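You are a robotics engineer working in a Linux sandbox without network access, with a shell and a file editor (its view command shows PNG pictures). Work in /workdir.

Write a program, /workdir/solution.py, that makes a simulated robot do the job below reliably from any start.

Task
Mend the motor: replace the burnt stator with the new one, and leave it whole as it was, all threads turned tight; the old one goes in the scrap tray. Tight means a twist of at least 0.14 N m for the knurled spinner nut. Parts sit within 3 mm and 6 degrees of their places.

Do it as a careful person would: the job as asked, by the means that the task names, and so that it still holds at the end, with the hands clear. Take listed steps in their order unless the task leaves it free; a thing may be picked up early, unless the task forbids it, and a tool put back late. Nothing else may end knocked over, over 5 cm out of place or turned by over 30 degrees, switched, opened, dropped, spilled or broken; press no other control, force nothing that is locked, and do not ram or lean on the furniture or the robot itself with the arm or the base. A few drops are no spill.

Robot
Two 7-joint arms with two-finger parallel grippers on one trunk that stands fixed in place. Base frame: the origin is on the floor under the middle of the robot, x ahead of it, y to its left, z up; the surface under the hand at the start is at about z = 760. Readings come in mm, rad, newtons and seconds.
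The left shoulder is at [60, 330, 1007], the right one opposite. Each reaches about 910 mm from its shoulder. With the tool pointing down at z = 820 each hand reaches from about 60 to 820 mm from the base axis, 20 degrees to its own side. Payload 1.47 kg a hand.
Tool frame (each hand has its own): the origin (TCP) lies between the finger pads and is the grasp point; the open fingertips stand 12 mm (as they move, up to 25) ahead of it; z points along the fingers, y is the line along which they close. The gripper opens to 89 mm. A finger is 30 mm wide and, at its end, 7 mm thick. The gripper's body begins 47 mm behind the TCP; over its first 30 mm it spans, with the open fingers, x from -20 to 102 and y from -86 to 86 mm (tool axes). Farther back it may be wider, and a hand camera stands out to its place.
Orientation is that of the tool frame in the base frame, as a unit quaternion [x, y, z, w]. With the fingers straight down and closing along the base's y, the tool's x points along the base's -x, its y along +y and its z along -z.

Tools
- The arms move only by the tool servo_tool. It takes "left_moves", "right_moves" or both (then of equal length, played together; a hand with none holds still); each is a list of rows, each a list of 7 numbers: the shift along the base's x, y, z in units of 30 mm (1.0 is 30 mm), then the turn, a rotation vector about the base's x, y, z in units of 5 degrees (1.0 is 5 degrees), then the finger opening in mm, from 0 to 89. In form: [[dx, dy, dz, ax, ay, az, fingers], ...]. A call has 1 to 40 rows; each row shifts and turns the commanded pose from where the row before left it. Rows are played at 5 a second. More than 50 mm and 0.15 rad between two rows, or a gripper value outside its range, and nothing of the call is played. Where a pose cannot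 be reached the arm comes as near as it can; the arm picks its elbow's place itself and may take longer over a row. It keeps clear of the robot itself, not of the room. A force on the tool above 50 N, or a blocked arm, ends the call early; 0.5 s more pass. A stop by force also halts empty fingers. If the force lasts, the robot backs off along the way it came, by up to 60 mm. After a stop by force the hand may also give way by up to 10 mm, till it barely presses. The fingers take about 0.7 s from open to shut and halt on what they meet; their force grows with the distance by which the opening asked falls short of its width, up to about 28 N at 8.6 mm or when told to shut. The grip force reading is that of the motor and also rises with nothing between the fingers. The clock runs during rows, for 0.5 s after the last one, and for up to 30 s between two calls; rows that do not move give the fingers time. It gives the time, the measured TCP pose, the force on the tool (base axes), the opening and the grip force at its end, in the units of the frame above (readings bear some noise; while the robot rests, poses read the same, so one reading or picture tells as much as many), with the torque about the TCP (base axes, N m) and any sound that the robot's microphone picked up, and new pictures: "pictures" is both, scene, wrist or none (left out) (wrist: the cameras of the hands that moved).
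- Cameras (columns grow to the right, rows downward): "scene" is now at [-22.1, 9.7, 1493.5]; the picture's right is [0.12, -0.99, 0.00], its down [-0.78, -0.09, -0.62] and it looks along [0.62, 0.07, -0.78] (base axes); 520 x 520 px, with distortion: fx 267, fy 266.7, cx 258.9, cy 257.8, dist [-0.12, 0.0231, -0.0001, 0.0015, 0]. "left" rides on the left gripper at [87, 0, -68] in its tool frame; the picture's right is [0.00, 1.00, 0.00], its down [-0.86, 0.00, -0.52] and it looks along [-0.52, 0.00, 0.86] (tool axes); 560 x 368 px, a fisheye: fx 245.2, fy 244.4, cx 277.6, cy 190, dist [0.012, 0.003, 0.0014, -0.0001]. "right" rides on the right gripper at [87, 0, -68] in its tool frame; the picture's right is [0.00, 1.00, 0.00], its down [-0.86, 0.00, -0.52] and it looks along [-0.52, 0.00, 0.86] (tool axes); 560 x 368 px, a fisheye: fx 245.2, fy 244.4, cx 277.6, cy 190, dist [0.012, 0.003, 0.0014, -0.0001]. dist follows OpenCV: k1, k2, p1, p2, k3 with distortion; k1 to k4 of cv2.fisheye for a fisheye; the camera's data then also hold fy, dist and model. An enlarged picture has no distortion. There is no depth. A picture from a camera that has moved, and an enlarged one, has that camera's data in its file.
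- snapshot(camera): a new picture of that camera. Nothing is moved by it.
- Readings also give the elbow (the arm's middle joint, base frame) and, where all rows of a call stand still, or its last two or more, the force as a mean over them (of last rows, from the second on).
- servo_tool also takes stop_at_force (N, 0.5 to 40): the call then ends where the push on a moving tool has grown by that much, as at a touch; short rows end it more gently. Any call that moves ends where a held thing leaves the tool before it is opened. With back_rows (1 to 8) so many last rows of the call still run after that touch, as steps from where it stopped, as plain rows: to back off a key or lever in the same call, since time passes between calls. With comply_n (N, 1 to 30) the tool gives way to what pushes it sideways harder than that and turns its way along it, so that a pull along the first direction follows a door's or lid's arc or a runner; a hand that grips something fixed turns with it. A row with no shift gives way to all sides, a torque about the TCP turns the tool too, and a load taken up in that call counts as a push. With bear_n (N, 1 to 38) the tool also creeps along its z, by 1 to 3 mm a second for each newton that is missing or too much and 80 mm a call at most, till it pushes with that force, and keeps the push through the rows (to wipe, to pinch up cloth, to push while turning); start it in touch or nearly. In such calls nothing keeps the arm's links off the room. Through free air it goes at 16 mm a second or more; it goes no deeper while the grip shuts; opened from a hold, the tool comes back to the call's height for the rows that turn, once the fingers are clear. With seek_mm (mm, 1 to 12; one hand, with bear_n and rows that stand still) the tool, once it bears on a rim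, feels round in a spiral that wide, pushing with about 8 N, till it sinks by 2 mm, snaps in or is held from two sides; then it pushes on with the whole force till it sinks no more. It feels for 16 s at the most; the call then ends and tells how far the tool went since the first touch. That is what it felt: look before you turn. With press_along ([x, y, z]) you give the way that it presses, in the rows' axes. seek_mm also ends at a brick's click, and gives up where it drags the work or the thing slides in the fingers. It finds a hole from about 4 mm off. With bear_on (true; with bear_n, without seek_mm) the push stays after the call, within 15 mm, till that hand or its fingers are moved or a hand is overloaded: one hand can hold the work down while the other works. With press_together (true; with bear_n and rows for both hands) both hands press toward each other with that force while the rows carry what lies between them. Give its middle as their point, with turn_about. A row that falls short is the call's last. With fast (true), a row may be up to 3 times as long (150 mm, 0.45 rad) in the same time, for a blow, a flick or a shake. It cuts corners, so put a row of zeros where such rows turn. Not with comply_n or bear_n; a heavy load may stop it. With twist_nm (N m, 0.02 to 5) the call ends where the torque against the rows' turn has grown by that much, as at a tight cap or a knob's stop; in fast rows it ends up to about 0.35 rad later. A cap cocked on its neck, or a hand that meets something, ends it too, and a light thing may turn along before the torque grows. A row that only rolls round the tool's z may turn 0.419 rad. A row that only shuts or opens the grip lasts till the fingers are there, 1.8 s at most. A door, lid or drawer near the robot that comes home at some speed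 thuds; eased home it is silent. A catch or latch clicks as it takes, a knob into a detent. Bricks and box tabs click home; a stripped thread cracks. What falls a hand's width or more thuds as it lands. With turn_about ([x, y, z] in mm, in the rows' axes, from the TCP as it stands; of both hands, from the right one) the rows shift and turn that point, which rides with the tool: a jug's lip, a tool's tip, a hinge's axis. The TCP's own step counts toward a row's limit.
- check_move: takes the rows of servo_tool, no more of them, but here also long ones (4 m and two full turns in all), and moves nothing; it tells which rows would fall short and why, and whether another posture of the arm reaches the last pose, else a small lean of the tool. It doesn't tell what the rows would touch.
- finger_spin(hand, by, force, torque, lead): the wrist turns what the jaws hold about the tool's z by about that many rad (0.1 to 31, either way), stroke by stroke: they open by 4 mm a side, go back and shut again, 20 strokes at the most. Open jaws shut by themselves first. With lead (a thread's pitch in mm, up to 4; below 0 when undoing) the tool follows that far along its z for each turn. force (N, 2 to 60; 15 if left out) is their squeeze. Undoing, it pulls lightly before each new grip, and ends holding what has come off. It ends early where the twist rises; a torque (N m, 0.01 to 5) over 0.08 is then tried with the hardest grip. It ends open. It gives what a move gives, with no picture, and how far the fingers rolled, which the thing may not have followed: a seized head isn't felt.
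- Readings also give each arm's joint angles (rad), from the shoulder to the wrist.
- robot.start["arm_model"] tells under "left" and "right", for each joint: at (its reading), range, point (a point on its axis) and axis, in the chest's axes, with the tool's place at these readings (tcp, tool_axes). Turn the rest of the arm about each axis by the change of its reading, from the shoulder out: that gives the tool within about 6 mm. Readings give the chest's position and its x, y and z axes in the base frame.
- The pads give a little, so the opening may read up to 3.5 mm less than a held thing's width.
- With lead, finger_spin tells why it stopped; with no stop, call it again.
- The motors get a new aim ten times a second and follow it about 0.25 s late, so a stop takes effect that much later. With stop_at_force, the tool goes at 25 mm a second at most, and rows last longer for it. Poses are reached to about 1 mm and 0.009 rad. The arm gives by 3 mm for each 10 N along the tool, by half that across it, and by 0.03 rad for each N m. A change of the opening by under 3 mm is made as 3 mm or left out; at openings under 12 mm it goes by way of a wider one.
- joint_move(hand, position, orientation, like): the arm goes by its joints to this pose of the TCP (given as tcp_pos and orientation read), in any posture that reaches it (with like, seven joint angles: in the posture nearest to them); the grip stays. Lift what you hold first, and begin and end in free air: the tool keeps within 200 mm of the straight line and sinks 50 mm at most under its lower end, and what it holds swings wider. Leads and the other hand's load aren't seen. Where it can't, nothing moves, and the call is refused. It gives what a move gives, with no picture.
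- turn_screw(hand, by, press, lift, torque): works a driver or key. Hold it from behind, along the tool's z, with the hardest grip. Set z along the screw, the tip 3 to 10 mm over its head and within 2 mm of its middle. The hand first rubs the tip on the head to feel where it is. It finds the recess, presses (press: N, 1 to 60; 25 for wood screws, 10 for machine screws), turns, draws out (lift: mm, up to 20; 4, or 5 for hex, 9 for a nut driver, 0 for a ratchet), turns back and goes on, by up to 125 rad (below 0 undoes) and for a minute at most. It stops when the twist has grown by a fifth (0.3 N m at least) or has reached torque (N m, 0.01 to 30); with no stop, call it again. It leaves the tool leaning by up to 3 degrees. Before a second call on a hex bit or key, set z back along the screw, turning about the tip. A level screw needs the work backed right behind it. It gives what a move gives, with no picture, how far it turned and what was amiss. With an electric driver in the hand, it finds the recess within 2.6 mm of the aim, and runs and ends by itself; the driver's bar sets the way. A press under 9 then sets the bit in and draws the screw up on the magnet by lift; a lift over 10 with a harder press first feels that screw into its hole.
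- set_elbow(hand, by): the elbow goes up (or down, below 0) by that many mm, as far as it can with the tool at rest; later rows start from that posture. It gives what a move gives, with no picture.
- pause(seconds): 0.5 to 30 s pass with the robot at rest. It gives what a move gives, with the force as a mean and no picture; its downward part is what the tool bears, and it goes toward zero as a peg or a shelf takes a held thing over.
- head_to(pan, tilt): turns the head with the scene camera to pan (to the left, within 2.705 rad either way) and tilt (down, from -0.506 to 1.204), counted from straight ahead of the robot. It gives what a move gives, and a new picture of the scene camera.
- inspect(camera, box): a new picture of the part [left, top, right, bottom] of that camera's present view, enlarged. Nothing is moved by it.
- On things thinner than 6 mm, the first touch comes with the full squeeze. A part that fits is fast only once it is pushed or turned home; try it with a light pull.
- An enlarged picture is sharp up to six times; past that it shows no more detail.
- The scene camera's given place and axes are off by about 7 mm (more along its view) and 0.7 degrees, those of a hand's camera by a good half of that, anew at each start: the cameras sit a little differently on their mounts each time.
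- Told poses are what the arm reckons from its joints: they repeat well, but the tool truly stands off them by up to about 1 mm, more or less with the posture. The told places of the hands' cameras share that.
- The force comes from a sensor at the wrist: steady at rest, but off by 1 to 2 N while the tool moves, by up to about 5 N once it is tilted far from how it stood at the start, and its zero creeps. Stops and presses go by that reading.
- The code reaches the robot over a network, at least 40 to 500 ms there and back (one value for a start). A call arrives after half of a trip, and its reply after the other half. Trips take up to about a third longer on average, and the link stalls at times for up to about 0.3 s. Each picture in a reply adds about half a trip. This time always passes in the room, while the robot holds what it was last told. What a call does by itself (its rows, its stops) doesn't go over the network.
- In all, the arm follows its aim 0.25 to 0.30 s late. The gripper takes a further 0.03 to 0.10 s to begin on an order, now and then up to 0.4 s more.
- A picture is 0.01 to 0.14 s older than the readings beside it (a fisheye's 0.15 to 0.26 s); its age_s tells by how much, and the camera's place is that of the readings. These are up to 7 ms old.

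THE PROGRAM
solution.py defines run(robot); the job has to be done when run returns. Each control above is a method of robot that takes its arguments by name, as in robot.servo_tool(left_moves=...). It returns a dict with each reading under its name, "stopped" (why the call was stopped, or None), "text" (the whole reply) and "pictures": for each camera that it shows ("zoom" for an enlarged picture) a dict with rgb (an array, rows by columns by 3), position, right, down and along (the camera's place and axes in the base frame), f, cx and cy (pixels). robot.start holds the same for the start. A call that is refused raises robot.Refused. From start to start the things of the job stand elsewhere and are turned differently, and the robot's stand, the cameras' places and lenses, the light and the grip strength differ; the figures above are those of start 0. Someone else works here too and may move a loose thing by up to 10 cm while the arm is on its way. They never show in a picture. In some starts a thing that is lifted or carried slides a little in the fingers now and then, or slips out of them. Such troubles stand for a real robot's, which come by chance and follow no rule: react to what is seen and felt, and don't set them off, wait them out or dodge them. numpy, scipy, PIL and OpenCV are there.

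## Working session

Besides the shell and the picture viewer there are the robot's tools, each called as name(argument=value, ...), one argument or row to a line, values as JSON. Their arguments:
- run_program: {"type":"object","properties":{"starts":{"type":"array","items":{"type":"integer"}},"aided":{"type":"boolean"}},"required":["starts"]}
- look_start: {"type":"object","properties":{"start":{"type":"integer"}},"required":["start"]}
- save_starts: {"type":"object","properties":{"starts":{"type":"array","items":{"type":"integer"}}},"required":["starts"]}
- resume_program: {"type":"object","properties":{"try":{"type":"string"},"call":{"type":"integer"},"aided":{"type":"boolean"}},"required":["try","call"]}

Start 0 reads:
t: 0.0
left_tcp_pos: [378.6, 265.7, 1115.5]
left_orientation: [0.0, 1.0, 0.0, 0.0]
left_ft_force: [0.0, 0.0, 0.0]
left_moment: [0.0, 0.0, 0.0]
left_width: 88.8
left_grip_force: 0.1
left_joint angles: [0.794, -0.564, -0.41, 2.077, -0.215, 1.59, -2.704]
left_elbow: [-6.0, 427.1, 1279.9]
right_tcp_pos: [440.6, -140.2, 1052.6]
right_orientation: [0.001, 1.0, 0.0, 0.0]
right_ft_force: [0.0, 0.0, 0.0]
right_moment: [0.0, 0.0, 0.0]
right_width: 88.8
right_grip_force: 0.1
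right_joint angles: [1.333, -0.265, -0.768, 1.988, -0.188, 1.351, -2.515]
right_elbow: [86.1, -377.9, 1300.1]
chest position: [-0.1, -0.1, 1007.1]
chest axes: [[1.0, 0.0, 0.0], [0.0, 1.0, 0.0], [0.0, 0.0, 1.0]]
head pan, tilt: [0.12, 0.902]
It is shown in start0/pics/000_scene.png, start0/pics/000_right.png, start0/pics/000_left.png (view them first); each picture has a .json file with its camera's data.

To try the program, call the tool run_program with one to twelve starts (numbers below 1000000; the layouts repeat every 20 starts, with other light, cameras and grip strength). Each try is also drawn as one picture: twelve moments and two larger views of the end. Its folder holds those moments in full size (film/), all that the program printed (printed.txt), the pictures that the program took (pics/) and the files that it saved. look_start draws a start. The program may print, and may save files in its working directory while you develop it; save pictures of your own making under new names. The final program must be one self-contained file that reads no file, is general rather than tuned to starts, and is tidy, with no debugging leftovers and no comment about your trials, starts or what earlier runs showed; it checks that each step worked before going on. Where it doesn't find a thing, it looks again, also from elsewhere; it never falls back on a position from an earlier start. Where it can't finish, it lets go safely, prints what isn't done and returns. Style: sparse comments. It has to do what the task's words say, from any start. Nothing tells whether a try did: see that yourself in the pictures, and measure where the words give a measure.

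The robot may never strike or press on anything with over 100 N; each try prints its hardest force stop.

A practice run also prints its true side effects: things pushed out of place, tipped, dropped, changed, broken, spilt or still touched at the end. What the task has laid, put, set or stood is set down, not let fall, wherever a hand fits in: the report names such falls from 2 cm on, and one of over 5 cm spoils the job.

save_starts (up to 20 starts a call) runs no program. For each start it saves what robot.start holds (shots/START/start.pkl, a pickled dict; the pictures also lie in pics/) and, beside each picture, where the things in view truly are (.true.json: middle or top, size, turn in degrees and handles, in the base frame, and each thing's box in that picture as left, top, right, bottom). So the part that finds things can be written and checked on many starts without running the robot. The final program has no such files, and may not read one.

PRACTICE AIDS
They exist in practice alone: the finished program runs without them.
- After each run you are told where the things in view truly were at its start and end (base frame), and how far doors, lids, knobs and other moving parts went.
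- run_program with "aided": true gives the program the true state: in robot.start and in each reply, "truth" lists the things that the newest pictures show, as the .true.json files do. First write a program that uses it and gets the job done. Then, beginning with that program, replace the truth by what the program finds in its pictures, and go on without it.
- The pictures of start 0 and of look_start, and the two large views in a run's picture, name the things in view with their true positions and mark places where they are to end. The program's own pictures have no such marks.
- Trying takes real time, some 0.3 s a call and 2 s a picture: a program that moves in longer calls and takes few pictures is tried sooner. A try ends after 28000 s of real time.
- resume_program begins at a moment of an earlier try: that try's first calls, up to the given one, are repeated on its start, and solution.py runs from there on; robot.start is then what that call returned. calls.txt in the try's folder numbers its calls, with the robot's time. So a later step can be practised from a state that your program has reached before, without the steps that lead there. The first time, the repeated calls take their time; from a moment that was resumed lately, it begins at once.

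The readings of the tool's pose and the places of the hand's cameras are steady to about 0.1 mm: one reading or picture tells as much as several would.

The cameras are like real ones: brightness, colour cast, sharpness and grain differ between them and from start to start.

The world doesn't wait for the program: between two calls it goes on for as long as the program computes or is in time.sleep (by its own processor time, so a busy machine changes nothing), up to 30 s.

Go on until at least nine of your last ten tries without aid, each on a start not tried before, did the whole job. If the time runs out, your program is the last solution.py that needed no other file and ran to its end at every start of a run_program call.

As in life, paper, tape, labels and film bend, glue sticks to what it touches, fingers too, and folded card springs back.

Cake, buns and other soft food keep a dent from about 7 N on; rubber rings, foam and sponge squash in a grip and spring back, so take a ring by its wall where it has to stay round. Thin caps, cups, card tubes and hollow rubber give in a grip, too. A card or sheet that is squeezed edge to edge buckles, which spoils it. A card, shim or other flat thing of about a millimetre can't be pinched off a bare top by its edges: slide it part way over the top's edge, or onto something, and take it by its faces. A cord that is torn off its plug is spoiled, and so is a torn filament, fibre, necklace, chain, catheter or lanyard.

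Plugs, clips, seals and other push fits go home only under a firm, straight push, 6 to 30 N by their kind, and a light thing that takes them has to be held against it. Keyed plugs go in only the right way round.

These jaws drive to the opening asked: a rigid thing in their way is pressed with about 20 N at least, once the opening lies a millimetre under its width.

```bash
cd /workdir; ls -laR . | head -50; cat start0/pics/*.json; nproc; free -g; python3 -c "import cv2, scipy, numpy; print(cv2.__version__, scipy.__version__, numpy.__version__)"
```

```text
.:
total 16
drwxr-xr-x  4 agent agent 4096 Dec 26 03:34 .
drwxr-xr-x 22 root  root  4096 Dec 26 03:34 ..
drwxr-xr-x  2 agent agent 4096 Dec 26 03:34 pics
drwxr-xr-x  3 agent agent 4096 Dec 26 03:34 start0

./pics:
total 8
drwxr-xr-x 2 agent agent 4096 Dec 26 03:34 .
drwxr-xr-x 4 agent agent 4096 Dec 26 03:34 ..

./start0:
total 12
drwxr-xr-x 3 agent agent 4096 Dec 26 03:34 .
drwxr-xr-x 4 agent agent 4096 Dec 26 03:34 ..
drwxr-xr-x 2 agent agent 4096 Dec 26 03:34 pics

./start0/pics:
total 1072
drwxr-xr-x 2 agent agent   4096 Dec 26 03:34 .
drwxr-xr-x 3 agent agent   4096 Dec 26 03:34 ..
-rw-r--r-- 1 agent agent    267 Jan  1  1970 000_left.json
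-rw-r--r-- 1 agent agent 353657 Jan  1  1970 000_left.png
-rw-r--r-- 1 agent agent    268 Jan  1  1970 000_right.json
-rw-r--r-- 1 agent agent 336325 Jan  1  1970 000_right.png
-rw-r--r-- 1 agent agent    271 Jan  1  1970 000_scene.json
-rw-r--r-- 1 agent agent 379867 Jan  1  1970 000_scene.png
{"position": [291.0, 265.4, 1182.9], "right": [-0.001, 1.0, -0.0023], "down": [0.8562, 0.002, 0.5167], "along": [0.5167, -0.0015, -0.8562], "f": 245.2, "cx": 277.6, "cy": 190.0, "fy": 244.4, "dist": [0.012, 0.003, 0.0014, -0.0001], "model": "fisheye", "age_s": 0.235}{"position": [353.1, -139.8, 1120.3], "right": [0.0002, 1.0, -0.0019], "down": [0.8558, 0.0008, 0.5173], "along": [0.5173, -0.0018, -0.8558], "f": 245.2, "cx": 277.6, "cy": 190.0, "fy": 244.4, "dist": [0.012, 0.003, 0.0014, -0.0001], "model": "fisheye", "age_s": 0.22}{"position": [-22.1, 9.7, 1493.5], "right": [0.1205, -0.9927, 0.0], "down": [-0.7787, -0.0945, -0.6202], "along": [0.6157, 0.0748, -0.7844], "f": 267.0, "cx": 258.9, "cy": 257.8, "fy": 266.7, "dist": [-0.12, 0.0231, -0.0001, 0.0015, 0], "model": "radial", "age_s": 0.072}2
               total        used        free      shared  buff/cache   available
Mem:               3           0           3           0           0           3
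Swap:              0           0           0
4.12.0 1.16.1 2.3.5
```

View /workdir/start0/pics/000_scene.png

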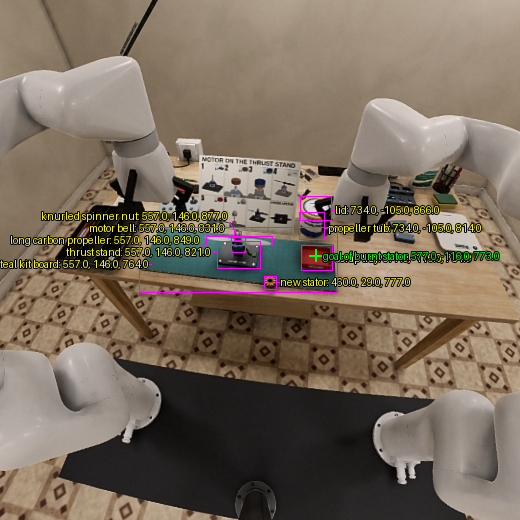

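View /workdir/start0/pics/000_right.png

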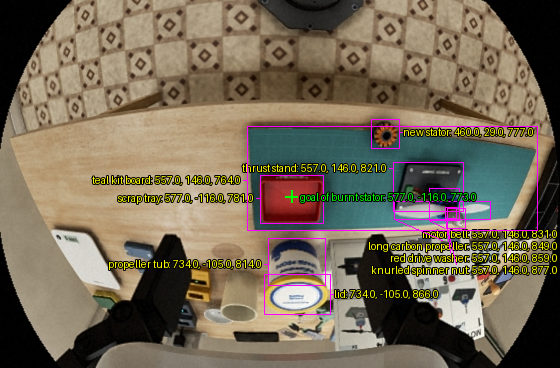

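View /workdir/start0/pics/000_left.png

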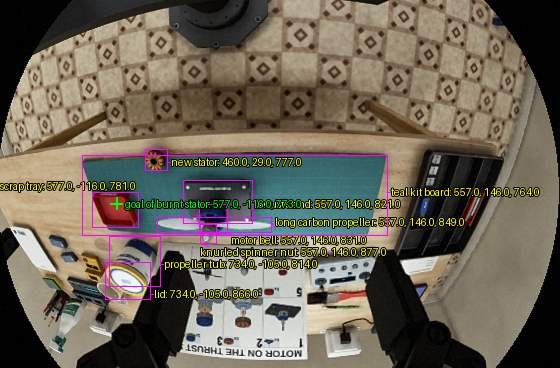

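save_starts(
  starts=[0,1,2,3,4,5,6,7,8,9,10,11,12,13,14,15,16,17,18,19],
)

```text
shots/0: start.pkl, pics/000_scene.true.json, pics/000_right.true.json, pics/000_left.true.json
shots/1: start.pkl, pics/000_scene.true.json, pics/000_right.true.json, pics/000_left.true.json
shots/2: start.pkl, pics/000_scene.true.json, pics/000_right.true.json, pics/000_left.true.json
shots/3: start.pkl, pics/000_scene.true.json, pics/000_right.true.json, pics/000_left.true.json
shots/4: start.pkl, pics/000_scene.true.json, pics/000_right.true.json, pics/000_left.true.json
shots/5: start.pkl, pics/000_scene.true.json, pics/000_right.true.json, pics/000_left.true.json
shots/6: start.pkl, pics/000_scene.true.json, pics/000_right.true.json, pics/000_left.true.json
shots/7: start.pkl, pics/000_scene.true.json, pics/000_right.true.json, pics/000_left.true.json
shots/8: start.pkl, pics/000_scene.true.json, pics/000_right.true.json, pics/000_left.true.json
shots/9: start.pkl, pics/000_scene.true.json, pics/000_right.true.json, pics/000_left.true.json
shots/10: start.pkl, pics/000_scene.true.json, pics/000_right.true.json, pics/000_left.true.json
shots/11: start.pkl, pics/000_scene.true.json, pics/000_right.true.json, pics/000_left.true.json
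shots/12: start.pkl, pics/000_scene.true.json, pics/000_right.true.json, pics/000_left.true.json
shots/13: start.pkl, pics/000_scene.true.json, pics/000_right.true.json, pics/000_left.true.json
shots/14: start.pkl, pics/000_scene.true.json, pics/000_right.true.json, pics/000_left.true.json
shots/15: start.pkl, pics/000_scene.true.json, pics/000_right.true.json, pics/000_left.true.json
shots/16: start.pkl, pics/000_scene.true.json, pics/000_right.true.json, pics/000_left.true.json
shots/17: start.pkl, pics/000_scene.true.json, pics/000_right.true.json, pics/000_left.true.json
shots/18: start.pkl, pics/000_scene.true.json, pics/000_right.true.json, pics/000_left.true.json
shots/19: start.pkl, pics/000_scene.true.json, pics/000_right.true.json, pics/000_left.true.json
```

look_start(
  start=1,
)

```text
t: 0.0
left_tcp_pos: [420.9, 265.5, 1115.2]
left_orientation: [0.001, 1.0, 0.002, 0.0]
left_ft_force: [0.0, 0.0, 0.0]
left_moment: [0.0, 0.0, 0.0]
left_width: 88.7
left_grip_force: 0.1
left_joint angles: [1.052, -0.49, -0.642, 1.967, -0.29, 1.58, -2.677]
left_elbow: [36.9, 433.0, 1285.0]
right_tcp_pos: [386.6, -59.9, 1110.4]
right_orientation: [0.0, 1.0, -0.001, 0.0]
right_ft_force: [0.0, 0.0, 0.0]
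right_moment: [0.0, 0.0, 0.0]
right_width: 88.7
right_grip_force: 0.0
right_joint angles: [0.654, -0.175, 0.033, 1.819, 0.005, 1.499, -2.456]
right_elbow: [59.2, -328.1, 1305.0]
chest position: [-0.0, -0.1, 1007.0]
chest axes: [[1.0, -0.0002, 0.0], [0.0002, 1.0, 0.0], [0.0, 0.0, 1.0]]
head pan, tilt: [0.108, 0.929]
pictures: runs/002_start1/pics/000_scene.png, runs/002_start1/pics/000_right.png, runs/002_start1/pics/000_left.png
```

```bash
cd /workdir; cat shots/0/pics/000_scene.true.json; echo; cat shots/0/pics/000_left.true.json; echo; python3 -c "
import pickle
s=pickle.load(open('shots/0/start.pkl','rb'))
for k,v in s.items():
    if k=='pictures':
        for c,p in v.items(): print(c,{a:(b if a!='rgb' else b.shape) for a,b in p.items()})
    else: print(k,repr(v))
"
```

```text
{"time_s": 0.0, "things": [{"name": "new stator", "centre": [460.0, 29.0, 777.0], "size": [41.0, 41.0, 16.0], "yaw": -173.0, "tilt": 0, "foot_top_z": [769.0, 785.0], "box": [264, 276, 276, 289]}, {"name": "motor bell", "centre": [557.0, 146.0, 831.0], "size": [48.0, 48.0, 25.0], "yaw": -90.0, "tilt": 0, "foot_top_z": [819.0, 844.0], "box": [231, 237, 245, 252]}, {"name": "long carbon propeller", "centre": [557.0, 146.0, 849.0], "size": [216.0, 23.0, 11.0], "yaw": -90.0, "tilt": 0, "foot_top_z": [844.0, 855.0], "box": [206, 236, 272, 245]}, {"name": "red drive washer", "centre": [557.0, 146.0, 859.0], "size": [22.0, 22.0, 8.0], "yaw": -90.0, "tilt": 0, "foot_top_z": [855.0, 863.0]}, {"name": "knurled spinner nut", "centre": [557.0, 146.0, 877.0], "size": [24.0, 24.0, 28.0], "yaw": -90.0, "tilt": 0, "foot_top_z": [863.0, 891.0], "box": [234, 231, 241, 240]}, {"name": "scrap tray", "top": [577.0, -116.0, 773.0], "size": [94.0, 78.0], "yaw": -90.0}, {"name": "scrap tray", "centre": [577.0, -116.0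, 781.0], "size": [100.0, 84.0, 24.0], "yaw": -90.0, "tilt": 0, "foot_top_z": [769.0, 793.0], "box": [301, 245, 332, 270]}, {"name": "lid", "centre": [734.0, -105.0, 866.0], "size": [118.0, 118.0, 10.0], "yaw": -90.0, "tilt": 0, "foot_top_z": [861.0, 871.0], "box": [300, 196, 331, 220]}, {"name": "propeller tub", "centre": [734.0, -105.0, 814.0], "size": [110.0, 110.0, 107.0], "yaw": -90.0, "tilt": 0, "foot_top_z": [760.0, 867.0], "box": [299, 212, 324, 239]}, {"name": "thrust stand", "centre": [557.0, 146.0, 821.0], "size": [130.0, 96.0, 104.0], "yaw": -90.0, "tilt": 0, "foot_top_z": [769.0, 873.0], "box": [217, 241, 260, 268]}, {"name": "teal kit board", "centre": [557.0, 146.0, 764.0], "size": [660.0, 200.0, 9.0], "yaw": -90.0, "tilt": 0, "foot_top_z": [760.0, 769.0], "box": [139, 227, 337, 292]}]}
{"time_s": 0.0, "things": [{"name": "new stator", "centre": [460.0, 29.0, 777.0], "size": [41.0, 41.0, 16.0], "yaw": -173.0, "tilt": 0, "foot_top_z": [769.0, 785.0], "box": [145, 149, 167, 170]}, {"name": "motor bell", "centre": [557.0, 146.0, 831.0], "size": [48.0, 48.0, 25.0], "yaw": -90.0, "tilt": 0, "foot_top_z": [819.0, 844.0], "box": [199, 204, 227, 233]}, {"name": "long carbon propeller", "centre": [557.0, 146.0, 849.0], "size": [216.0, 23.0, 11.0], "yaw": -90.0, "tilt": 0, "foot_top_z": [844.0, 855.0], "box": [157, 217, 271, 232]}, {"name": "red drive washer", "centre": [557.0, 146.0, 859.0], "size": [22.0, 22.0, 8.0], "yaw": -90.0, "tilt": 0, "foot_top_z": [855.0, 863.0]}, {"name": "knurled spinner nut", "centre": [557.0, 146.0, 877.0], "size": [24.0, 24.0, 28.0], "yaw": -90.0, "tilt": 0, "foot_top_z": [863.0, 891.0], "box": [200, 224, 216, 243]}, {"name": "scrap tray", "top": [577.0, -116.0, 773.0], "size": [94.0, 78.0], "yaw": -90.0}, {"name": "scrap tray", "centre":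 [577.0, -116.0, 781.0], "size": [100.0, 84.0, 24.0], "yaw": -90.0, "tilt": 0, "foot_top_z": [769.0, 793.0], "box": [92, 192, 138, 227]}, {"name": "lid", "centre": [734.0, -105.0, 866.0], "size": [118.0, 118.0, 10.0], "yaw": -90.0, "tilt": 0, "foot_top_z": [861.0, 871.0], "box": [105, 262, 150, 299]}, {"name": "propeller tub", "centre": [734.0, -105.0, 814.0], "size": [110.0, 110.0, 107.0], "yaw": -90.0, "tilt": 0, "foot_top_z": [760.0, 867.0], "box": [109, 236, 160, 286]}, {"name": "thrust stand", "centre": [557.0, 146.0, 821.0], "size": [130.0, 96.0, 104.0], "yaw": -90.0, "tilt": 0, "foot_top_z": [769.0, 873.0], "box": [183, 180, 252, 223]}, {"name": "teal kit board", "centre": [557.0, 146.0, 764.0], "size": [660.0, 200.0, 9.0], "yaw": -90.0, "tilt": 0, "foot_top_z": [760.0, 769.0], "box": [82, 155, 387, 235]}]}
stopped None
text 't: 0.0\nleft_tcp_pos: [378.6, 265.7, 1115.5]\nleft_orientation: [0.0, 1.0, 0.0, 0.0]\nleft_ft_force: [0.0, 0.0, 0.0]\nleft_moment: [0.0, 0.0, 0.0]\nleft_width: 88.8\nleft_grip_force: 0.1\nleft_joint angles: [0.794, -0.564, -0.41, 2.077, -0.215, 1.59, -2.704]\nleft_elbow: [-6.0, 427.1, 1279.9]\nright_tcp_pos: [440.6, -140.2, 1052.6]\nright_orientation: [0.001, 1.0, 0.0, 0.0]\nright_ft_force: [0.0, 0.0, 0.0]\nright_moment: [0.0, 0.0, 0.0]\nright_width: 88.8\nright_grip_force: 0.1\nright_joint angles: [1.333, -0.265, -0.768, 1.988, -0.188, 1.351, -2.515]\nright_elbow: [86.1, -377.9, 1300.1]\nchest position: [-0.1, -0.1, 1007.1]\nchest axes: [[1.0, 0.0, 0.0], [0.0, 1.0, 0.0], [0.0, 0.0, 1.0]]\nhead pan, tilt: [0.12, 0.902]'
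t 0.0
left_tcp_pos [378.6, 265.7, 1115.5]
left_orientation [0.0, 1.0, 0.0, 0.0]
left_ft_force [0.0, 0.0, 0.0]
left_moment [0.0, 0.0, 0.0]
left_width 88.8
left_grip_force 0.1
left_joint angles [0.794, -0.564, -0.41, 2.077, -0.215, 1.59, -2.704]
left_elbow [-6.0, 427.1, 1279.9]
right_tcp_pos [440.6, -140.2, 1052.6]
right_orientation [0.001, 1.0, 0.0, 0.0]
right_ft_force [0.0, 0.0, 0.0]
right_moment [0.0, 0.0, 0.0]
right_width 88.8
right_grip_force 0.1
right_joint angles [1.333, -0.265, -0.768, 1.988, -0.188, 1.351, -2.515]
right_elbow [86.1, -377.9, 1300.1]
chest position [-0.1, -0.1, 1007.1]
chest axes [[1.0, 0.0, 0.0], [0.0, 1.0, 0.0], [0.0, 0.0, 1.0]]
head pan, tilt [0.12, 0.902]
scene {'position': array([ -22.1,    9.7, 1493.5]), 'right': array([ 0.1205, -0.9927,  0.    ]), 'down': array([-0.7787, -0.0945, -0.6202]), 'along': array([ 0.6157,  0.0748, -0.7844]), 'f': 267.0, 'cx': 258.9, 'cy': 257.8, 'fy': 266.7, 'dist': array([-1.20e-01,  2.31e-02, -1.00e-04,  1.50e-03,  0.00e+00]), 'model': 'radial', 'age_s': 0.072, 'rgb': (520, 520, 3)}
right {'position': array([ 353.1, -139.8, 1120.3]), 'right': array([ 2.0e-04,  1.0e+00, -1.9e-03]), 'down': array([8.558e-01, 8.000e-04, 5.173e-01]), 'along': array([ 0.5173, -0.0018, -0.8558]), 'f': 245.2, 'cx': 277.6, 'cy': 190.0, 'fy': 244.4, 'dist': array([ 0.012 ,  0.003 ,  0.0014, -0.0001]), 'model': 'fisheye', 'age_s': 0.22, 'rgb': (368, 560, 3)}
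left {'position': array([ 291. ,  265.4, 1182.9]), 'right': array([-0.001 ,  1.    , -0.0023]), 'down': array([0.8562, 0.002 , 0.5167]), 'along': array([ 0.5167, -0.0015, -0.8562]), 'f': 245.2, 'cx': 277.6, 'cy': 190.0, 'fy': 244.4, 'dist': array([ 0.012 ,  0.003 ,  0.0014, -0.0001]), 'model': 'fisheye', 'age_s': 0.235, 'rgb': (368, 560, 3)}
arm_model {'left': {'at': [0.79465, -0.56392, -0.41085, 2.07729, -0.21468, 1.58912, -2.70439], 'range': [[-3.05433, 3.05433], [-2.02458, 2.05949], [-3.05433, 3.05433], [-0.05236, 3.15905], [-3.05433, 3.05433], [-1.65806, 3.10669], [-3.05433, 3.05433]], 'point': [[60.0, 330.0, 0.0], [60.0, 330.0, 0.0], [-49.7, 441.8, 247.6], [-6.3, 427.4, 273.4], [309.6, 297.9, 355.4], [309.6, 297.9, 355.4], [378.5, 265.6, 258.4]], 'axis': [[0.0, 0.0, -1.0], [0.7136, 0.7006, 0.0], [0.3745, -0.3814, -0.8452], [0.4177, 0.8832, -0.2135], [-0.9056, 0.4238, -0.0186], [0.4239, 0.9057, -0.0005], [0.0001, 0.0005, 1.0]], 'slides': [False, False, False, False, False, False, False], 'tcp': [378.5, 265.5, 108.6], 'tool_axes': [[-1.0, 0.0004, 0.0001], [0.0004, 1.0, -0.0005], [-0.0001, -0.0005, -1.0]]}, 'right': {'at': [1.33343, -0.26599, -0.7676, 1.98741, -0.1885, 1.35123, -2.51484], 'range': [[-3.05433, 3.05433], [-2.02458, 2.05949], [-3.05433, 3.05433], [-0.05236, 3.15905], [-3.05433, 3.05433], [-1.65806, 3.10669], [-3.05433, 3.05433]], 'point': [[60.0, -330.0, 0.0], [60.0, -330.0, 0.0], [41.9, -404.9, 282.7], [85.9, -378.0, 292.6], [378.9, -184.5, 292.5], [378.9, -184.5, 292.5], [440.6, -140.0, 195.5]], 'axis': [[0.0, 0.0, 1.0], [-0.972, 0.2352, 0.0], [-0.0618, -0.2555, 0.9648], [-0.5418, 0.8204, 0.1826], [0.7915, 0.5712, -0.2174], [-0.5852, 0.8109, -0.0004], [0.0006, 0.0, -1.0]], 'slides': [False, False, False, False, False, False, False], 'tcp': [440.7, -140.0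, 45.7], 'tool_axes': [[-1.0, 0.0016, -0.0006], [0.0016, 1.0, 0.0], [0.0006, 0.0, -1.0]]}}
```

View /workdir/runs/002_start1/pics/000_scene.png

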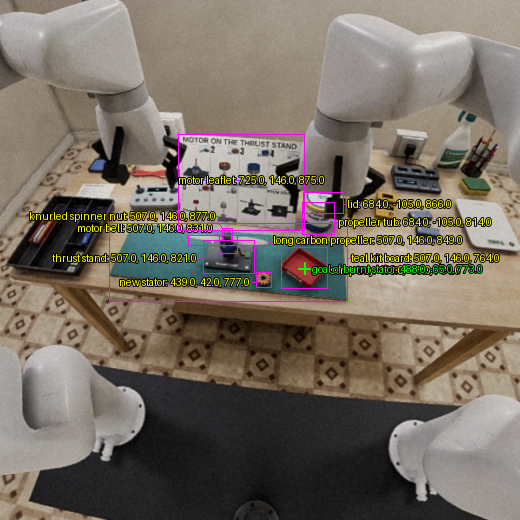

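```bash
cd /workdir; python3 -c "
import json,glob,pickle
for s in range(20):
    T={}
    for c in ['scene','left','right']:
        for t in json.load(open(f'shots/{s}/pics/000_{c}.true.json'))['things']:
            if 'centre' in t: T[t['name']]=t
    st=pickle.load(open(f'shots/{s}/start.pkl','rb'))
    print('==',s,st['left_tcp_pos'],st['right_tcp_pos'],st['head pan, tilt'], st['chest position'])
    for n,t in T.items(): print('   ',n,t['centre'],t['size'],t['yaw'])
"
cat > solution.py <<'E'
import numpy as np
def run(robot):
    r=robot.inspect(camera='scene',box=[190,145,310,235])
    print(r['text'])
    r=robot.inspect(camera='scene',box=[200,215,280,285])
    r=robot.inspect(camera='left',box=[170,240,320,365])
    r=robot.inspect(camera='left',box=[150,170,280,260])
    r=robot.inspect(camera='right',box=[360,110,410,160])
    print({k:v for k,v in r['pictures']['zoom'].items() if k!='rgb'}, r['pictures']['zoom']['rgb'].shape)
E
```

```text
== 0 [378.6, 265.7, 1115.5] [440.6, -140.2, 1052.6] [0.12, 0.902] [-0.1, -0.1, 1007.1]
    new stator [460.0, 29.0, 777.0] [41.0, 41.0, 16.0] -173.0
    motor bell [557.0, 146.0, 831.0] [48.0, 48.0, 25.0] -90.0
    long carbon propeller [557.0, 146.0, 849.0] [216.0, 23.0, 11.0] -90.0
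    red drive washer [557.0, 146.0, 859.0] [22.0, 22.0, 8.0] -90.0
    knurled spinner nut [557.0, 146.0, 877.0] [24.0, 24.0, 28.0] -90.0
    scrap tray [577.0, -116.0, 781.0] [100.0, 84.0, 24.0] -90.0
    lid [734.0, -105.0, 866.0] [118.0, 118.0, 10.0] -90.0
    propeller tub [734.0, -105.0, 814.0] [110.0, 110.0, 107.0] -90.0
    thrust stand [557.0, 146.0, 821.0] [130.0, 96.0, 104.0] -90.0
    teal kit board [557.0, 146.0, 764.0] [660.0, 200.0, 9.0] -90.0
== 1 [420.9, 265.5, 1115.2] [386.6, -59.9, 1110.4] [0.108, 0.929] [-0.0, -0.1, 1007.0]
    new stator [439.0, 42.0, 777.0] [41.0, 41.0, 16.0] -164.0
    motor bell [507.0, 146.0, 831.0] [48.0, 48.0, 25.0] -90.0
    long carbon propeller [507.0, 146.0, 849.0] [216.0, 23.0, 11.0] -90.0
    red drive washer [507.0, 146.0, 859.0] [22.0, 22.0, 8.0] -90.0
    knurled spinner nut [507.0, 146.0, 877.0] [24.0, 24.0, 28.0] -90.0
    burnt stator [507.0, 146.0, 828.0] [41.0, 41.0, 16.0] -90.0
    scrap tray [488.0, -65.0, 781.0] [100.0, 84.0, 24.0] -125.0
    thrust stand [507.0, 146.0, 821.0] [130.0, 96.0, 104.0] -90.0
    teal kit board [507.0, 146.0, 764.0] [660.0, 200.0, 9.0] -90.0
    lid [684.0, -105.0, 866.0] [118.0, 118.0, 10.0] -90.0
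    motor leaflet [725.0, 146.0, 875.0] [360.0, 173.0, 231.0] -90.0
    propeller tub [684.0, -105.0, 814.0] [110.0, 110.0, 107.0] -90.0
== 2 [403.1, 350.7, 1054.5] [385.7, -69.6, 1130.5] [0.222, 0.799] [0.1, -0.1, 1007.0]
    new stator [562.0, 200.0, 777.0] [41.0, 41.0, 16.0] 101.0
    motor bell [657.0, 246.0, 831.0] [48.0, 48.0, 25.0] -90.0
    long carbon propeller [657.0, 246.0, 849.0] [216.0, 23.0, 11.0] -90.0
    red drive washer [657.0, 246.0, 859.0] [22.0, 22.0, 8.0] -90.0
    knurled spinner nut [657.0, 246.0, 877.0] [24.0, 24.0, 28.0] -90.0
    thrust stand [657.0, 246.0, 821.0] [130.0, 96.0, 104.0] -90.0
    teal kit board [657.0, 246.0, 764.0] [660.0, 200.0, 9.0] -90.0
== 3 [377.9, 266.6, 1105.0] [459.9, -49.8, 1135.2] [0.126, 0.932] [-0.0, 0.0, 1007.0]
    new stator [438.0, 40.0, 777.0] [41.0, 41.0, 16.0] 120.0
    motor bell [457.0, 196.0, 831.0] [48.0, 48.0, 25.0] -90.0
    long carbon propeller [457.0, 196.0, 849.0] [216.0, 23.0, 11.0] -90.0
    red drive washer [457.0, 196.0, 859.0] [22.0, 22.0, 8.0] -90.0
    knurled spinner nut [457.0, 196.0, 877.0] [24.0, 24.0, 28.0] -90.0
    burnt stator [457.0, 196.0, 828.0] [41.0, 41.0, 16.0] -90.0
    lid [634.0, -55.0, 866.0] [118.0, 118.0, 10.0] -90.0
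    thrust stand [457.0, 196.0, 821.0] [130.0, 96.0, 104.0] -90.0
    teal kit board [457.0, 196.0, 764.0] [660.0, 200.0, 9.0] -90.0
    scrap tray [477.0, -66.0, 781.0] [100.0, 84.0, 24.0] -90.0
    propeller tub [634.0, -55.0, 814.0] [110.0, 110.0, 107.0] -90.0
    motor leaflet [675.0, 196.0, 875.0] [360.0, 173.0, 231.0] -90.0
    mug [740.0, -172.0, 807.0] [116.0, 78.0, 95.0] 0.0
== 4 [438.0, 379.2, 1138.9] [460.3, -42.4, 1111.7] [0.204, 0.911] [0.0, 0.1, 1006.9]
    new stator [552.0, 79.0, 777.0] [41.0, 41.0, 16.0] 136.0
    motor bell [507.0, 196.0, 831.0] [48.0, 48.0, 25.0] -90.0
    long carbon propeller [507.0, 196.0, 849.0] [216.0, 23.0, 11.0] -90.0
    red drive washer [507.0, 196.0, 859.0] [22.0, 22.0, 8.0] -90.0
    knurled spinner nut [507.0, 196.0, 877.0] [24.0, 24.0, 28.0] -90.0
    burnt stator [507.0, 196.0, 828.0] [41.0, 41.0, 16.0] -90.0
    lid [684.0, -55.0, 866.0] [118.0, 118.0, 10.0] -90.0
    scrap tray [527.0, -66.0, 781.0] [100.0, 84.0, 24.0] -90.0
    propeller tub [684.0, -55.0, 814.0] [110.0, 110.0, 107.0] -90.0
    thrust stand [507.0, 196.0, 821.0] [130.0, 96.0, 104.0] -90.0
    teal kit board [507.0, 196.0, 764.0] [660.0, 200.0, 9.0] -90.0Traceback (most recent call last):
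  File "<string>", line 10, in <module>
    for n,t in T.items(): print('   ',n,t['centre'],t['size'],t['yaw'])
                                                    ~^^^^^^^^
KeyError: 'size'
```

run_program(
  starts=[0],
  aided=true,
)

```text
start 0: the program ran to its end; ended at 1 s after 5 calls; force stops 0; side effects: none; picture: runs/003_start0/film.png
truly, at the start (base frame, mm): new stator middle [460.0, 29.0, 777.0], turned -173.0 degrees; motor bell middle [557.0, 146.0, 831.0], turned -90.0 degrees; long carbon propeller middle [557.0, 146.0, 849.0], turned -90.0 degrees; red drive washer middle [557.0, 146.0, 859.0], turned -90.0 degrees; knurled spinner nut middle [557.0, 146.0, 877.0], turned -90.0 degrees; scrap tray top [577.0, -116.0, 773.0], turned -90.0 degrees; scrap tray middle [577.0, -116.0, 781.0], turned -90.0 degrees; lid middle [734.0, -105.0, 866.0], turned -90.0 degrees; propeller tub middle [734.0, -105.0, 814.0], turned -90.0 degrees; thrust stand middle [557.0, 146.0, 821.0], turned -90.0 degrees; teal kit board middle [557.0, 146.0, 764.0], turned -90.0 degrees
truly, at the end (base frame, mm): new stator middle [460.0, 29.0, 777.0], turned -173.0 degrees; motor bell middle [557.0, 146.0, 831.0], turned -90.0 degrees; long carbon propeller middle [557.0, 146.0, 849.0], turned -90.0 degrees; red drive washer middle [557.0, 146.0, 859.0], turned -90.0 degrees; knurled spinner nut middle [557.0, 146.0, 877.0], turned -90.0 degrees; scrap tray top [577.0, -116.0, 773.0], turned -90.0 degrees; scrap tray middle [577.0, -116.0, 781.0], turned -90.0 degrees; lid middle [734.0, -105.0, 866.0], turned -90.0 degrees; propeller tub middle [734.0, -105.0, 814.0], turned -90.0 degrees; thrust stand middle [557.0, 146.0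, 821.0], turned -90.0 degrees; teal kit board middle [557.0, 146.0, 764.0], turned -90.0 degrees
4.21 times; it has an f, cx and cy of its own
{'position': array([ 353.1, -139.8, 1120.3]), 'right': array([ 3.0e-04,  1.0e+00, -1.9e-03]), 'down': array([8.558e-01, 8.000e-04, 5.173e-01]), 'along': array([ 0.5173, -0.0018, -0.8558]), 'f': 2068.9, 'cx': -724.9, 'cy': 801.6, 'age_s': 0.221} (560, 560, 3)
```

```bash
cd /workdir; ls -R runs/003_start0; cat runs/003_start0/printed.txt; cat runs/003_start0/calls.txt; python3 -c "
import json,glob,pickle
for s in range(20):
    T={}
    for c in ['scene','left','right']:
        for t in json.load(open(f'shots/{s}/pics/000_{c}.true.json'))['things']:
            if 'centre' in t: T[t['name']]=t
    st=pickle.load(open(f'shots/{s}/start.pkl','rb'))
    print('==',s,st['left_tcp_pos'],st['right_tcp_pos'],st['head pan, tilt'])
    print('   ',[(n,t['centre'],t.get('yaw')) for n,t in T.items() if n in ('new stator','thrust stand','scrap tray','long carbon propeller','teal kit board')], [n for n in T if n not in ('new stator','thrust stand','scrap tray','long carbon propeller','teal kit board','motor bell','red drive washer','knurled spinner nut')])
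"
```

```text
runs/003_start0:
calls.txt
film
film.png
pics
printed.txt
solution.py

runs/003_start0/film:
00_0s.png
01_0s.png
02_0s.png
03_0s.png
04_0s.png
05_0s.png
06_1s.png
07_1s.png
08_1s.png
09_1s.png
10_1s.png
11_1s.png

runs/003_start0/pics:
000_left.json
000_left.png
000_right.json
000_right.png
000_scene.json
000_scene.png
001_zoom.json
001_zoom.png
002_zoom.json
002_zoom.png
003_zoom.json
003_zoom.png
004_zoom.json
004_zoom.png
005_zoom.json
005_zoom.png
4.21 times; it has an f, cx and cy of its own
{'position': array([ 353.1, -139.8, 1120.3]), 'right': array([ 3.0e-04,  1.0e+00, -1.9e-03]), 'down': array([8.558e-01, 8.000e-04, 5.173e-01]), 'along': array([ 0.5173, -0.0018, -0.8558]), 'f': 2068.9, 'cx': -724.9, 'cy': 801.6, 'age_s': 0.221} (560, 560, 3)
1 0.1 s inspect
2 0.3 s inspect
3 0.6 s inspect
4 0.8 s inspect
5 1.0 s inspect
== 0 [378.6, 265.7, 1115.5] [440.6, -140.2, 1052.6] [0.12, 0.902]
    [('new stator', [460.0, 29.0, 777.0], -173.0), ('long carbon propeller', [557.0, 146.0, 849.0], -90.0), ('scrap tray', [577.0, -116.0, 781.0], -90.0), ('thrust stand', [557.0, 146.0, 821.0], -90.0), ('teal kit board', [557.0, 146.0, 764.0], -90.0)] ['lid', 'propeller tub']
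== 1 [420.9, 265.5, 1115.2] [386.6, -59.9, 1110.4] [0.108, 0.929]
    [('new stator', [439.0, 42.0, 777.0], -164.0), ('long carbon propeller', [507.0, 146.0, 849.0], -90.0), ('scrap tray', [488.0, -65.0, 781.0], -125.0), ('thrust stand', [507.0, 146.0, 821.0], -90.0), ('teal kit board', [507.0, 146.0, 764.0], -90.0)] ['burnt stator', 'lid', 'motor leaflet', 'propeller tub']
== 2 [403.1, 350.7, 1054.5] [385.7, -69.6, 1130.5] [0.222, 0.799]
    [('new stator', [562.0, 200.0, 777.0], 101.0), ('long carbon propeller', [657.0, 246.0, 849.0], -90.0), ('thrust stand', [657.0, 246.0, 821.0], -90.0), ('teal kit board', [657.0, 246.0, 764.0], -90.0)] []
== 3 [377.9, 266.6, 1105.0] [459.9, -49.8, 1135.2] [0.126, 0.932]
    [('new stator', [438.0, 40.0, 777.0], 120.0), ('long carbon propeller', [457.0, 196.0, 849.0], -90.0), ('thrust stand', [457.0, 196.0, 821.0], -90.0), ('teal kit board', [457.0, 196.0, 764.0], -90.0), ('scrap tray', [477.0, -66.0, 781.0], -90.0)] ['burnt stator', 'lid', 'propeller tub', 'motor leaflet', 'mug']
== 4 [438.0, 379.2, 1138.9] [460.3, -42.4, 1111.7] [0.204, 0.911]
    [('new stator', [552.0, 79.0, 777.0], 136.0), ('long carbon propeller', [507.0, 196.0, 849.0], -90.0), ('scrap tray', [527.0, -66.0, 781.0], -90.0), ('thrust stand', [507.0, 196.0, 821.0], -90.0), ('teal kit board', [507.0, 196.0, 764.0], -90.0)] ['burnt stator', 'lid', 'propeller tub', "remote's COMPASS button", "remote's MOTORS button", 'motor leaflet']
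== 5 [335.6, 318.2, 1136.9] [390.3, -33.4, 1066.5] [0.272, 0.841]
    [('new stator', [544.0, 138.0, 777.0], -46.0), ('long carbon propeller', [607.0, 246.0, 849.0], -90.0), ('scrap tray', [577.0, 24.0, 781.0], 158.0)] ['lid']
== 6 [367.5, 134.0, 1139.7] [361.1, -151.2, 1121.3] [0.003, 0.949]
    [('new stator', [414.0, -163.0, 777.0], -88.0), ('long carbon propeller', [507.0, 46.0, 849.0], -90.0), ('scrap tray', [527.0, -216.0, 781.0], -90.0), ('thrust stand', [507.0, 46.0, 821.0], -90.0), ('teal kit board', [507.0, 46.0, 764.0], -90.0)] ['burnt stator', 'lid']
== 7 [385.5, 255.7, 1055.4] [384.9, -69.1, 1094.4] [0.229, 0.93]
    [('new stator', [489.0, 11.0, 777.0], -56.0), ('long carbon propeller', [507.0, 146.0, 849.0], -90.0), ('thrust stand', [507.0, 146.0, 821.0], -90.0), ('teal kit board', [507.0, 146.0, 764.0], -90.0), ('scrap tray', [527.0, -116.0, 781.0], -90.0)] ['burnt stator', 'lid', 'motor leaflet', 'propeller tub']
== 8 [414.2, 206.0, 1075.9] [378.7, -98.0, 1089.1] [-0.051, 0.803]
    [('new stator', [577.0, -35.0, 777.0], -125.0), ('long carbon propeller', [557.0, 96.0, 849.0], -90.0), ('thrust stand', [557.0, 96.0, 821.0], -90.0), ('teal kit board', [557.0, 96.0, 764.0], -90.0), ('scrap tray', [577.0, -166.0, 781.0], -90.0)] ['burnt stator', 'lid', 'motor leaflet']
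== 9 [326.2, 217.6, 1127.5] [370.9, -124.6, 1136.8] [0.126, 0.852]
    [('new stator', [556.0, -22.0, 777.0], 69.0), ('long carbon propeller', [607.0, 146.0, 849.0], -90.0), ('scrap tray', [627.0, -116.0, 781.0], -90.0)] []
== 10 [430.0, 385.4, 1066.7] [461.6, -27.9, 1044.1] [0.253, 0.969]
    [('new stator', [364.0, 63.0, 777.0], 99.0), ('long carbon propeller', [457.0, 196.0, 849.0], -90.0), ('scrap tray', [457.0, 37.0, 781.0], -11.0), ('thrust stand', [457.0, 196.0, 821.0], -90.0), ('teal kit board', [457.0, 196.0, 764.0], -90.0)] ['burnt stator', 'lid', 'propeller tub', "remote's PHOTO button", "remote's COMPASS button", "remote's LEVEL button", "remote's MOTORS button"]
== 11 [416.7, 384.7, 1102.6] [457.4, -70.2, 1130.4] [0.187, 0.852]
    [('new stator', [509.0, 134.0, 777.0], 81.0), ('long carbon propeller', [607.0, 196.0, 849.0], -90.0), ('thrust stand', [607.0, 196.0, 821.0], -90.0), ('scrap tray', [650.0, 50.0, 781.0], -15.0), ('teal kit board', [607.0, 196.0, 764.0], -90.0)] ['lid', 'memory card']
== 12 [365.1, 344.8, 1109.3] [463.0, 1.9, 1077.3] [0.227, 0.848]
    [('new stator', [612.0, 123.0, 777.0], -71.0), ('long carbon propeller', [557.0, 246.0, 849.0], -90.0), ('scrap tray', [577.0, -16.0, 781.0], -90.0), ('thrust stand', [557.0, 246.0, 821.0], -90.0), ('teal kit board', [557.0, 246.0, 764.0], -90.0)] ['lid', 'propeller tub']
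== 13 [442.5, 134.9, 1044.7] [343.5, -188.1, 1127.9] [-0.218, 0.682]
    [('new stator', [705.0, -85.0, 777.0], 10.0), ('long carbon propeller', [657.0, 46.0, 849.0], -90.0), ('thrust stand', [657.0, 46.0, 821.0], -90.0), ('teal kit board', [657.0, 46.0, 764.0], -90.0)] []
== 14 [429.6, 170.9, 1065.2] [362.2, -149.7, 1114.9] [-0.089, 0.621]
    [('new stator', [615.0, -112.0, 777.0], -29.0), ('long carbon propeller', [607.0, 46.0, 849.0], -90.0), ('thrust stand', [607.0, 46.0, 821.0], -90.0), ('teal kit board', [607.0, 46.0, 764.0], -90.0), ('scrap tray', [627.0, -216.0, 781.0], -90.0)] []
== 15 [350.5, 174.8, 1120.9] [372.9, -119.9, 1083.1] [-0.003, 0.826]
    [('new stator', [703.0, 40.0, 777.0], -176.0), ('long carbon propeller', [607.0, 46.0, 849.0], -90.0), ('scrap tray', [573.0, -114.0, 781.0], -51.0), ('thrust stand', [607.0, 46.0, 821.0], -90.0), ('teal kit board', [607.0, 46.0, 764.0], -90.0)] []
== 16 [374.5, 272.2, 1092.6] [380.7, -92.1, 1126.2] [0.147, 0.904]
    [('new stator', [495.0, 15.0, 777.0], -64.0), ('long carbon propeller', [507.0, 146.0, 849.0], -90.0), ('thrust stand', [507.0, 146.0, 821.0], -90.0), ('teal kit board', [507.0, 146.0, 764.0], -90.0), ('scrap tray', [527.0, -116.0, 781.0], -90.0)] ['burnt stator', 'lid', 'propeller tub', 'motor leaflet']
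== 17 [360.5, 291.0, 1091.7] [376.0, -108.9, 1114.9] [0.145, 0.885]
    [('new stator', [448.0, -36.0, 774.0], -108.0), ('long carbon propeller', [557.0, 146.0, 849.0], -90.0), ('thrust stand', [557.0, 146.0, 821.0], -90.0), ('teal kit board', [557.0, 146.0, 764.0], -90.0), ('scrap tray', [596.0, -5.0, 781.0], -109.0)] ['lid']
== 18 [411.3, 211.5, 1053.3] [383.2, -80.5, 1065.0] [0.134, 0.859]
    [('new stator', [519.0, -21.0, 777.0], -129.0), ('long carbon propeller', [607.0, 146.0, 849.0], -90.0), ('thrust stand', [607.0, 146.0, 821.0], -90.0), ('teal kit board', [607.0, 146.0, 764.0], -90.0), ('scrap tray', [606.0, -22.0, 781.0], -95.0)] ['lid']
== 19 [378.9, 318.6, 1141.0] [380.8, -90.6, 1117.8] [0.035, 0.646]
    [('new stator', [667.0, 88.0, 777.0], -34.0), ('long carbon propeller', [657.0, 196.0, 849.0], -90.0)] []
```

View /workdir/runs/003_start0/pics/001_zoom.png

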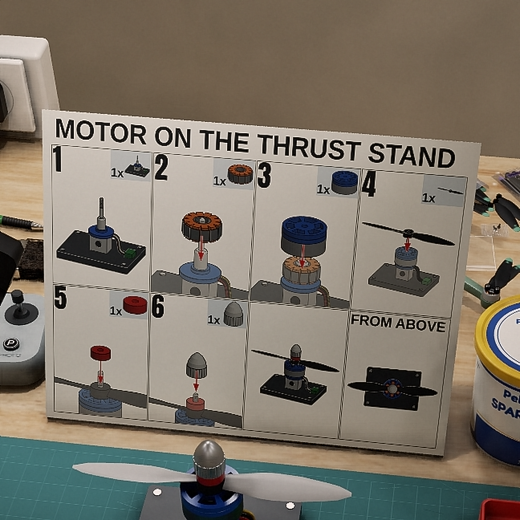

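View /workdir/runs/003_start0/pics/002_zoom.png

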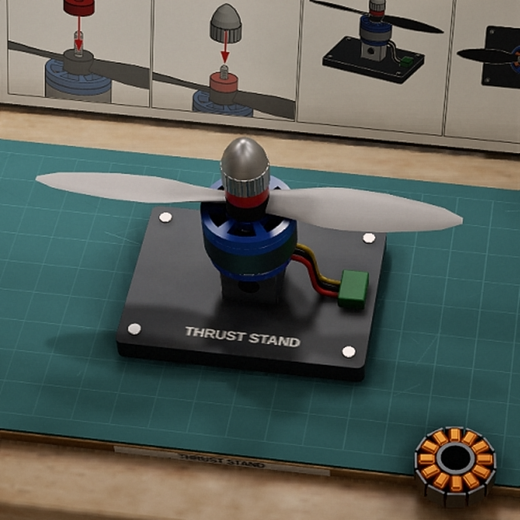

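View /workdir/runs/003_start0/pics/004_zoom.png

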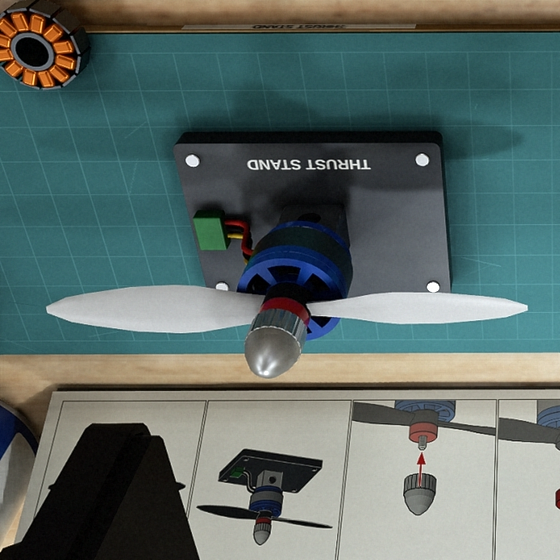

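View /workdir/runs/003_start0/pics/005_zoom.png

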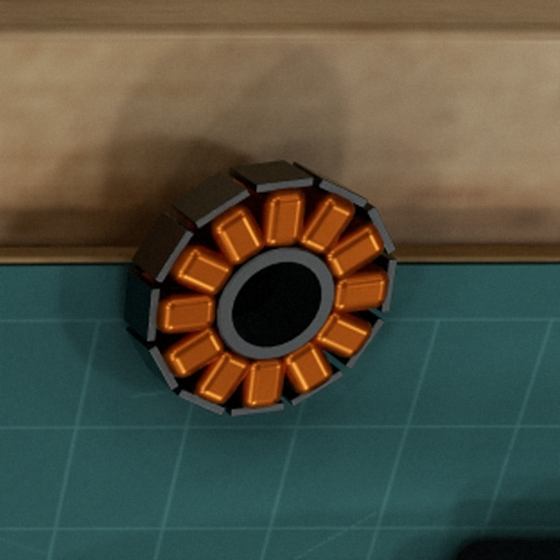

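View /workdir/runs/003_start0/film.png

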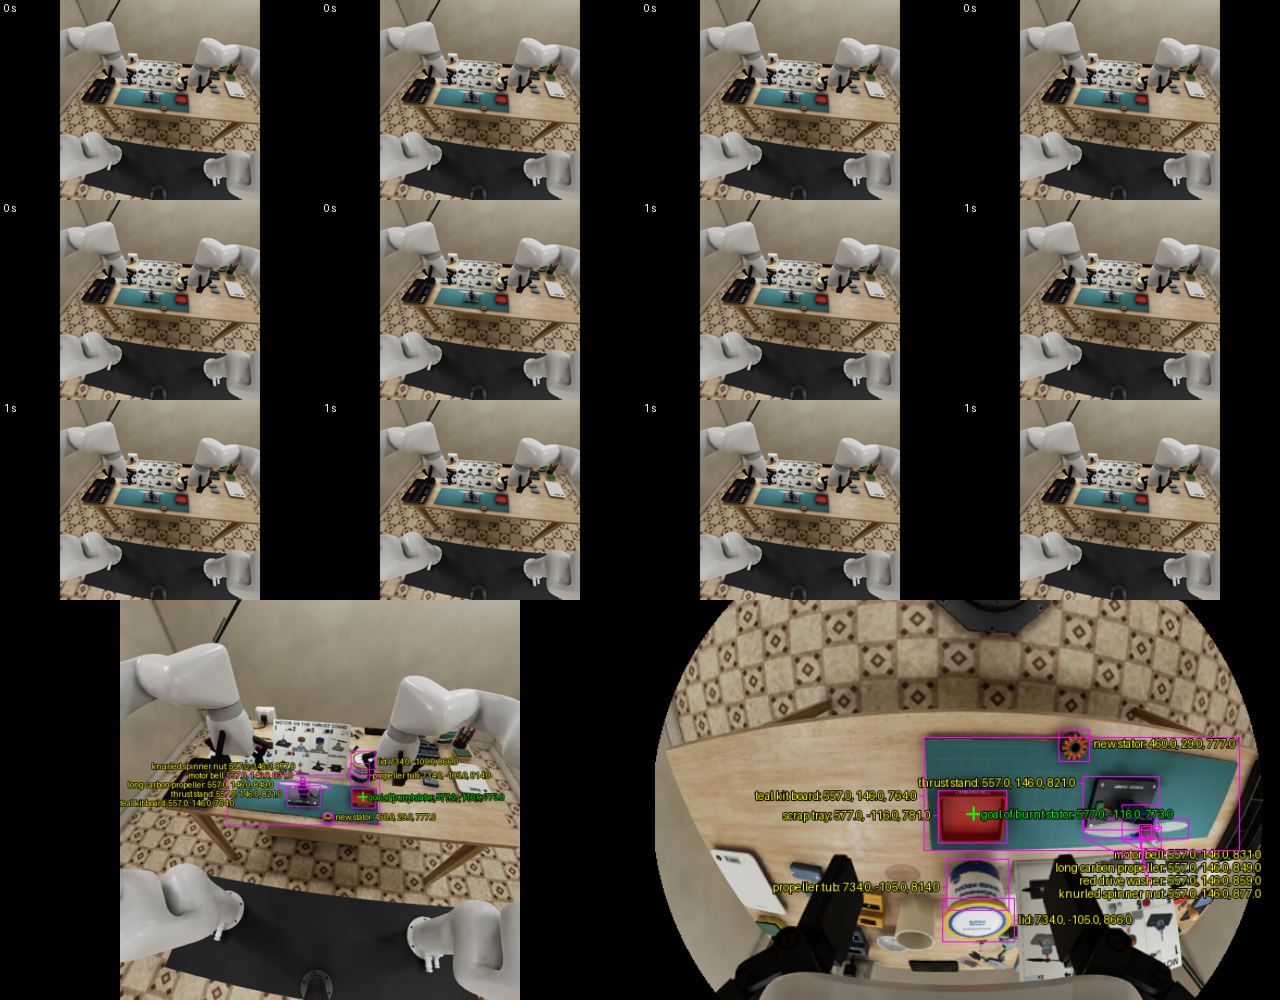

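```bash
cd /workdir; mkdir -p tmp; cat > geo.py <<'E'
import numpy as np, cv2, json, pickle
def project(pic,P):
    P=np.atleast_2d(np.asarray(P,float))-np.asarray(pic['position'])
    x,y,z=P@np.asarray(pic['right']),P@np.asarray(pic['down']),P@np.asarray(pic['along'])
    f=pic['f'];fy=pic.get('fy',f);m=pic.get('model')
    if m=='fisheye':
        r=np.hypot(x,y);th=np.arctan2(r,z);k=pic['dist']
        td=th*(1+k[0]*th**2+k[1]*th**4+k[2]*th**6+k[3]*th**8);s=td/np.maximum(r,1e-9)
        u,v=x*s,y*s
    else:
        u,v=x/z,y/z
        if m=='radial':
            k=pic['dist'];r2=u*u+v*v;g=1+k[0]*r2+k[1]*r2**2+k[4]*r2**3
            u,v=u*g+2*k[2]*u*v+k[3]*(r2+2*u*u),v*g+k[2]*(r2+2*v*v)+2*k[3]*u*v
    return np.stack([f*u+pic['cx'],fy*v+pic['cy']],-1)
def ortho(pic,x0,x1,y0,y1,z,res=1.0):
    xs=np.arange(x1,x0,-res);ys=np.arange(y1,y0,-res)
    X,Y=np.meshgrid(xs,ys,indexing='ij')
    uv=project(pic,np.stack([X.ravel(),Y.ravel(),np.full(X.size,z)],-1)).reshape(X.shape+(2,)).astype(np.float32)
    return cv2.remap(pic['rgb'],uv[...,0],uv[...,1],cv2.INTER_CUBIC)
def load(path):
    p=json.load(open(path.replace('.png','.json')));p['rgb']=cv2.imread(path)[...,::-1].copy();return p
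def truth(s):
    T={}
    for c in ['scene','left','right']:
        for t in json.load(open(f'shots/{s}/pics/000_{c}.true.json'))['things']:
            if 'centre' in t: T[t['name']]=t
    return T
E
python3 -c "
from geo import *
for part in range(2):
  ims=[]
  for s in range(part*10,part*10+10):
    st=pickle.load(open(f'shots/{s}/start.pkl','rb'));T=truth(s);c=T['long carbon propeller']['centre']
    row=[]
    for cam in ['scene','left','right']:
        im=ortho(st['pictures'][cam],c[0]-170,c[0]+200,c[1]-400,c[1]+400,769,2.0).copy()
        cv2.putText(im,str(s),(5,20),0,0.7,(255,255,0),2)
        row.append(im)
    ims.append(np.hstack(row))
  cv2.imwrite(f'tmp/o{part}.png',np.vstack(ims)[...,::-1])
print(truth(17)['new stator'])
for s in range(20): print(s, truth(s)['new stator'].get('tilt'), truth(s).get('scrap tray',{}).get('tilt'))
"
```

```text
{'name': 'new stator', 'centre': [448.0, -36.0, 774.0], 'size': [41.0, 41.0, 16.0], 'yaw': -108.0, 'tilt': 20, 'foot_top_z': [758.0, 791.0], 'box': [305, 134, 329, 158]}
0 0 0
1 0 0
2 0 None
3 0 0
4 0 0
5 0 0
6 0 0
7 0 0
8 0 0
9 0 0
10 0 0
11 0 0
12 0 0
13 0 None
14 0 0
15 0 0
16 0 0
17 20 0
18 0 0
19 0 None
```

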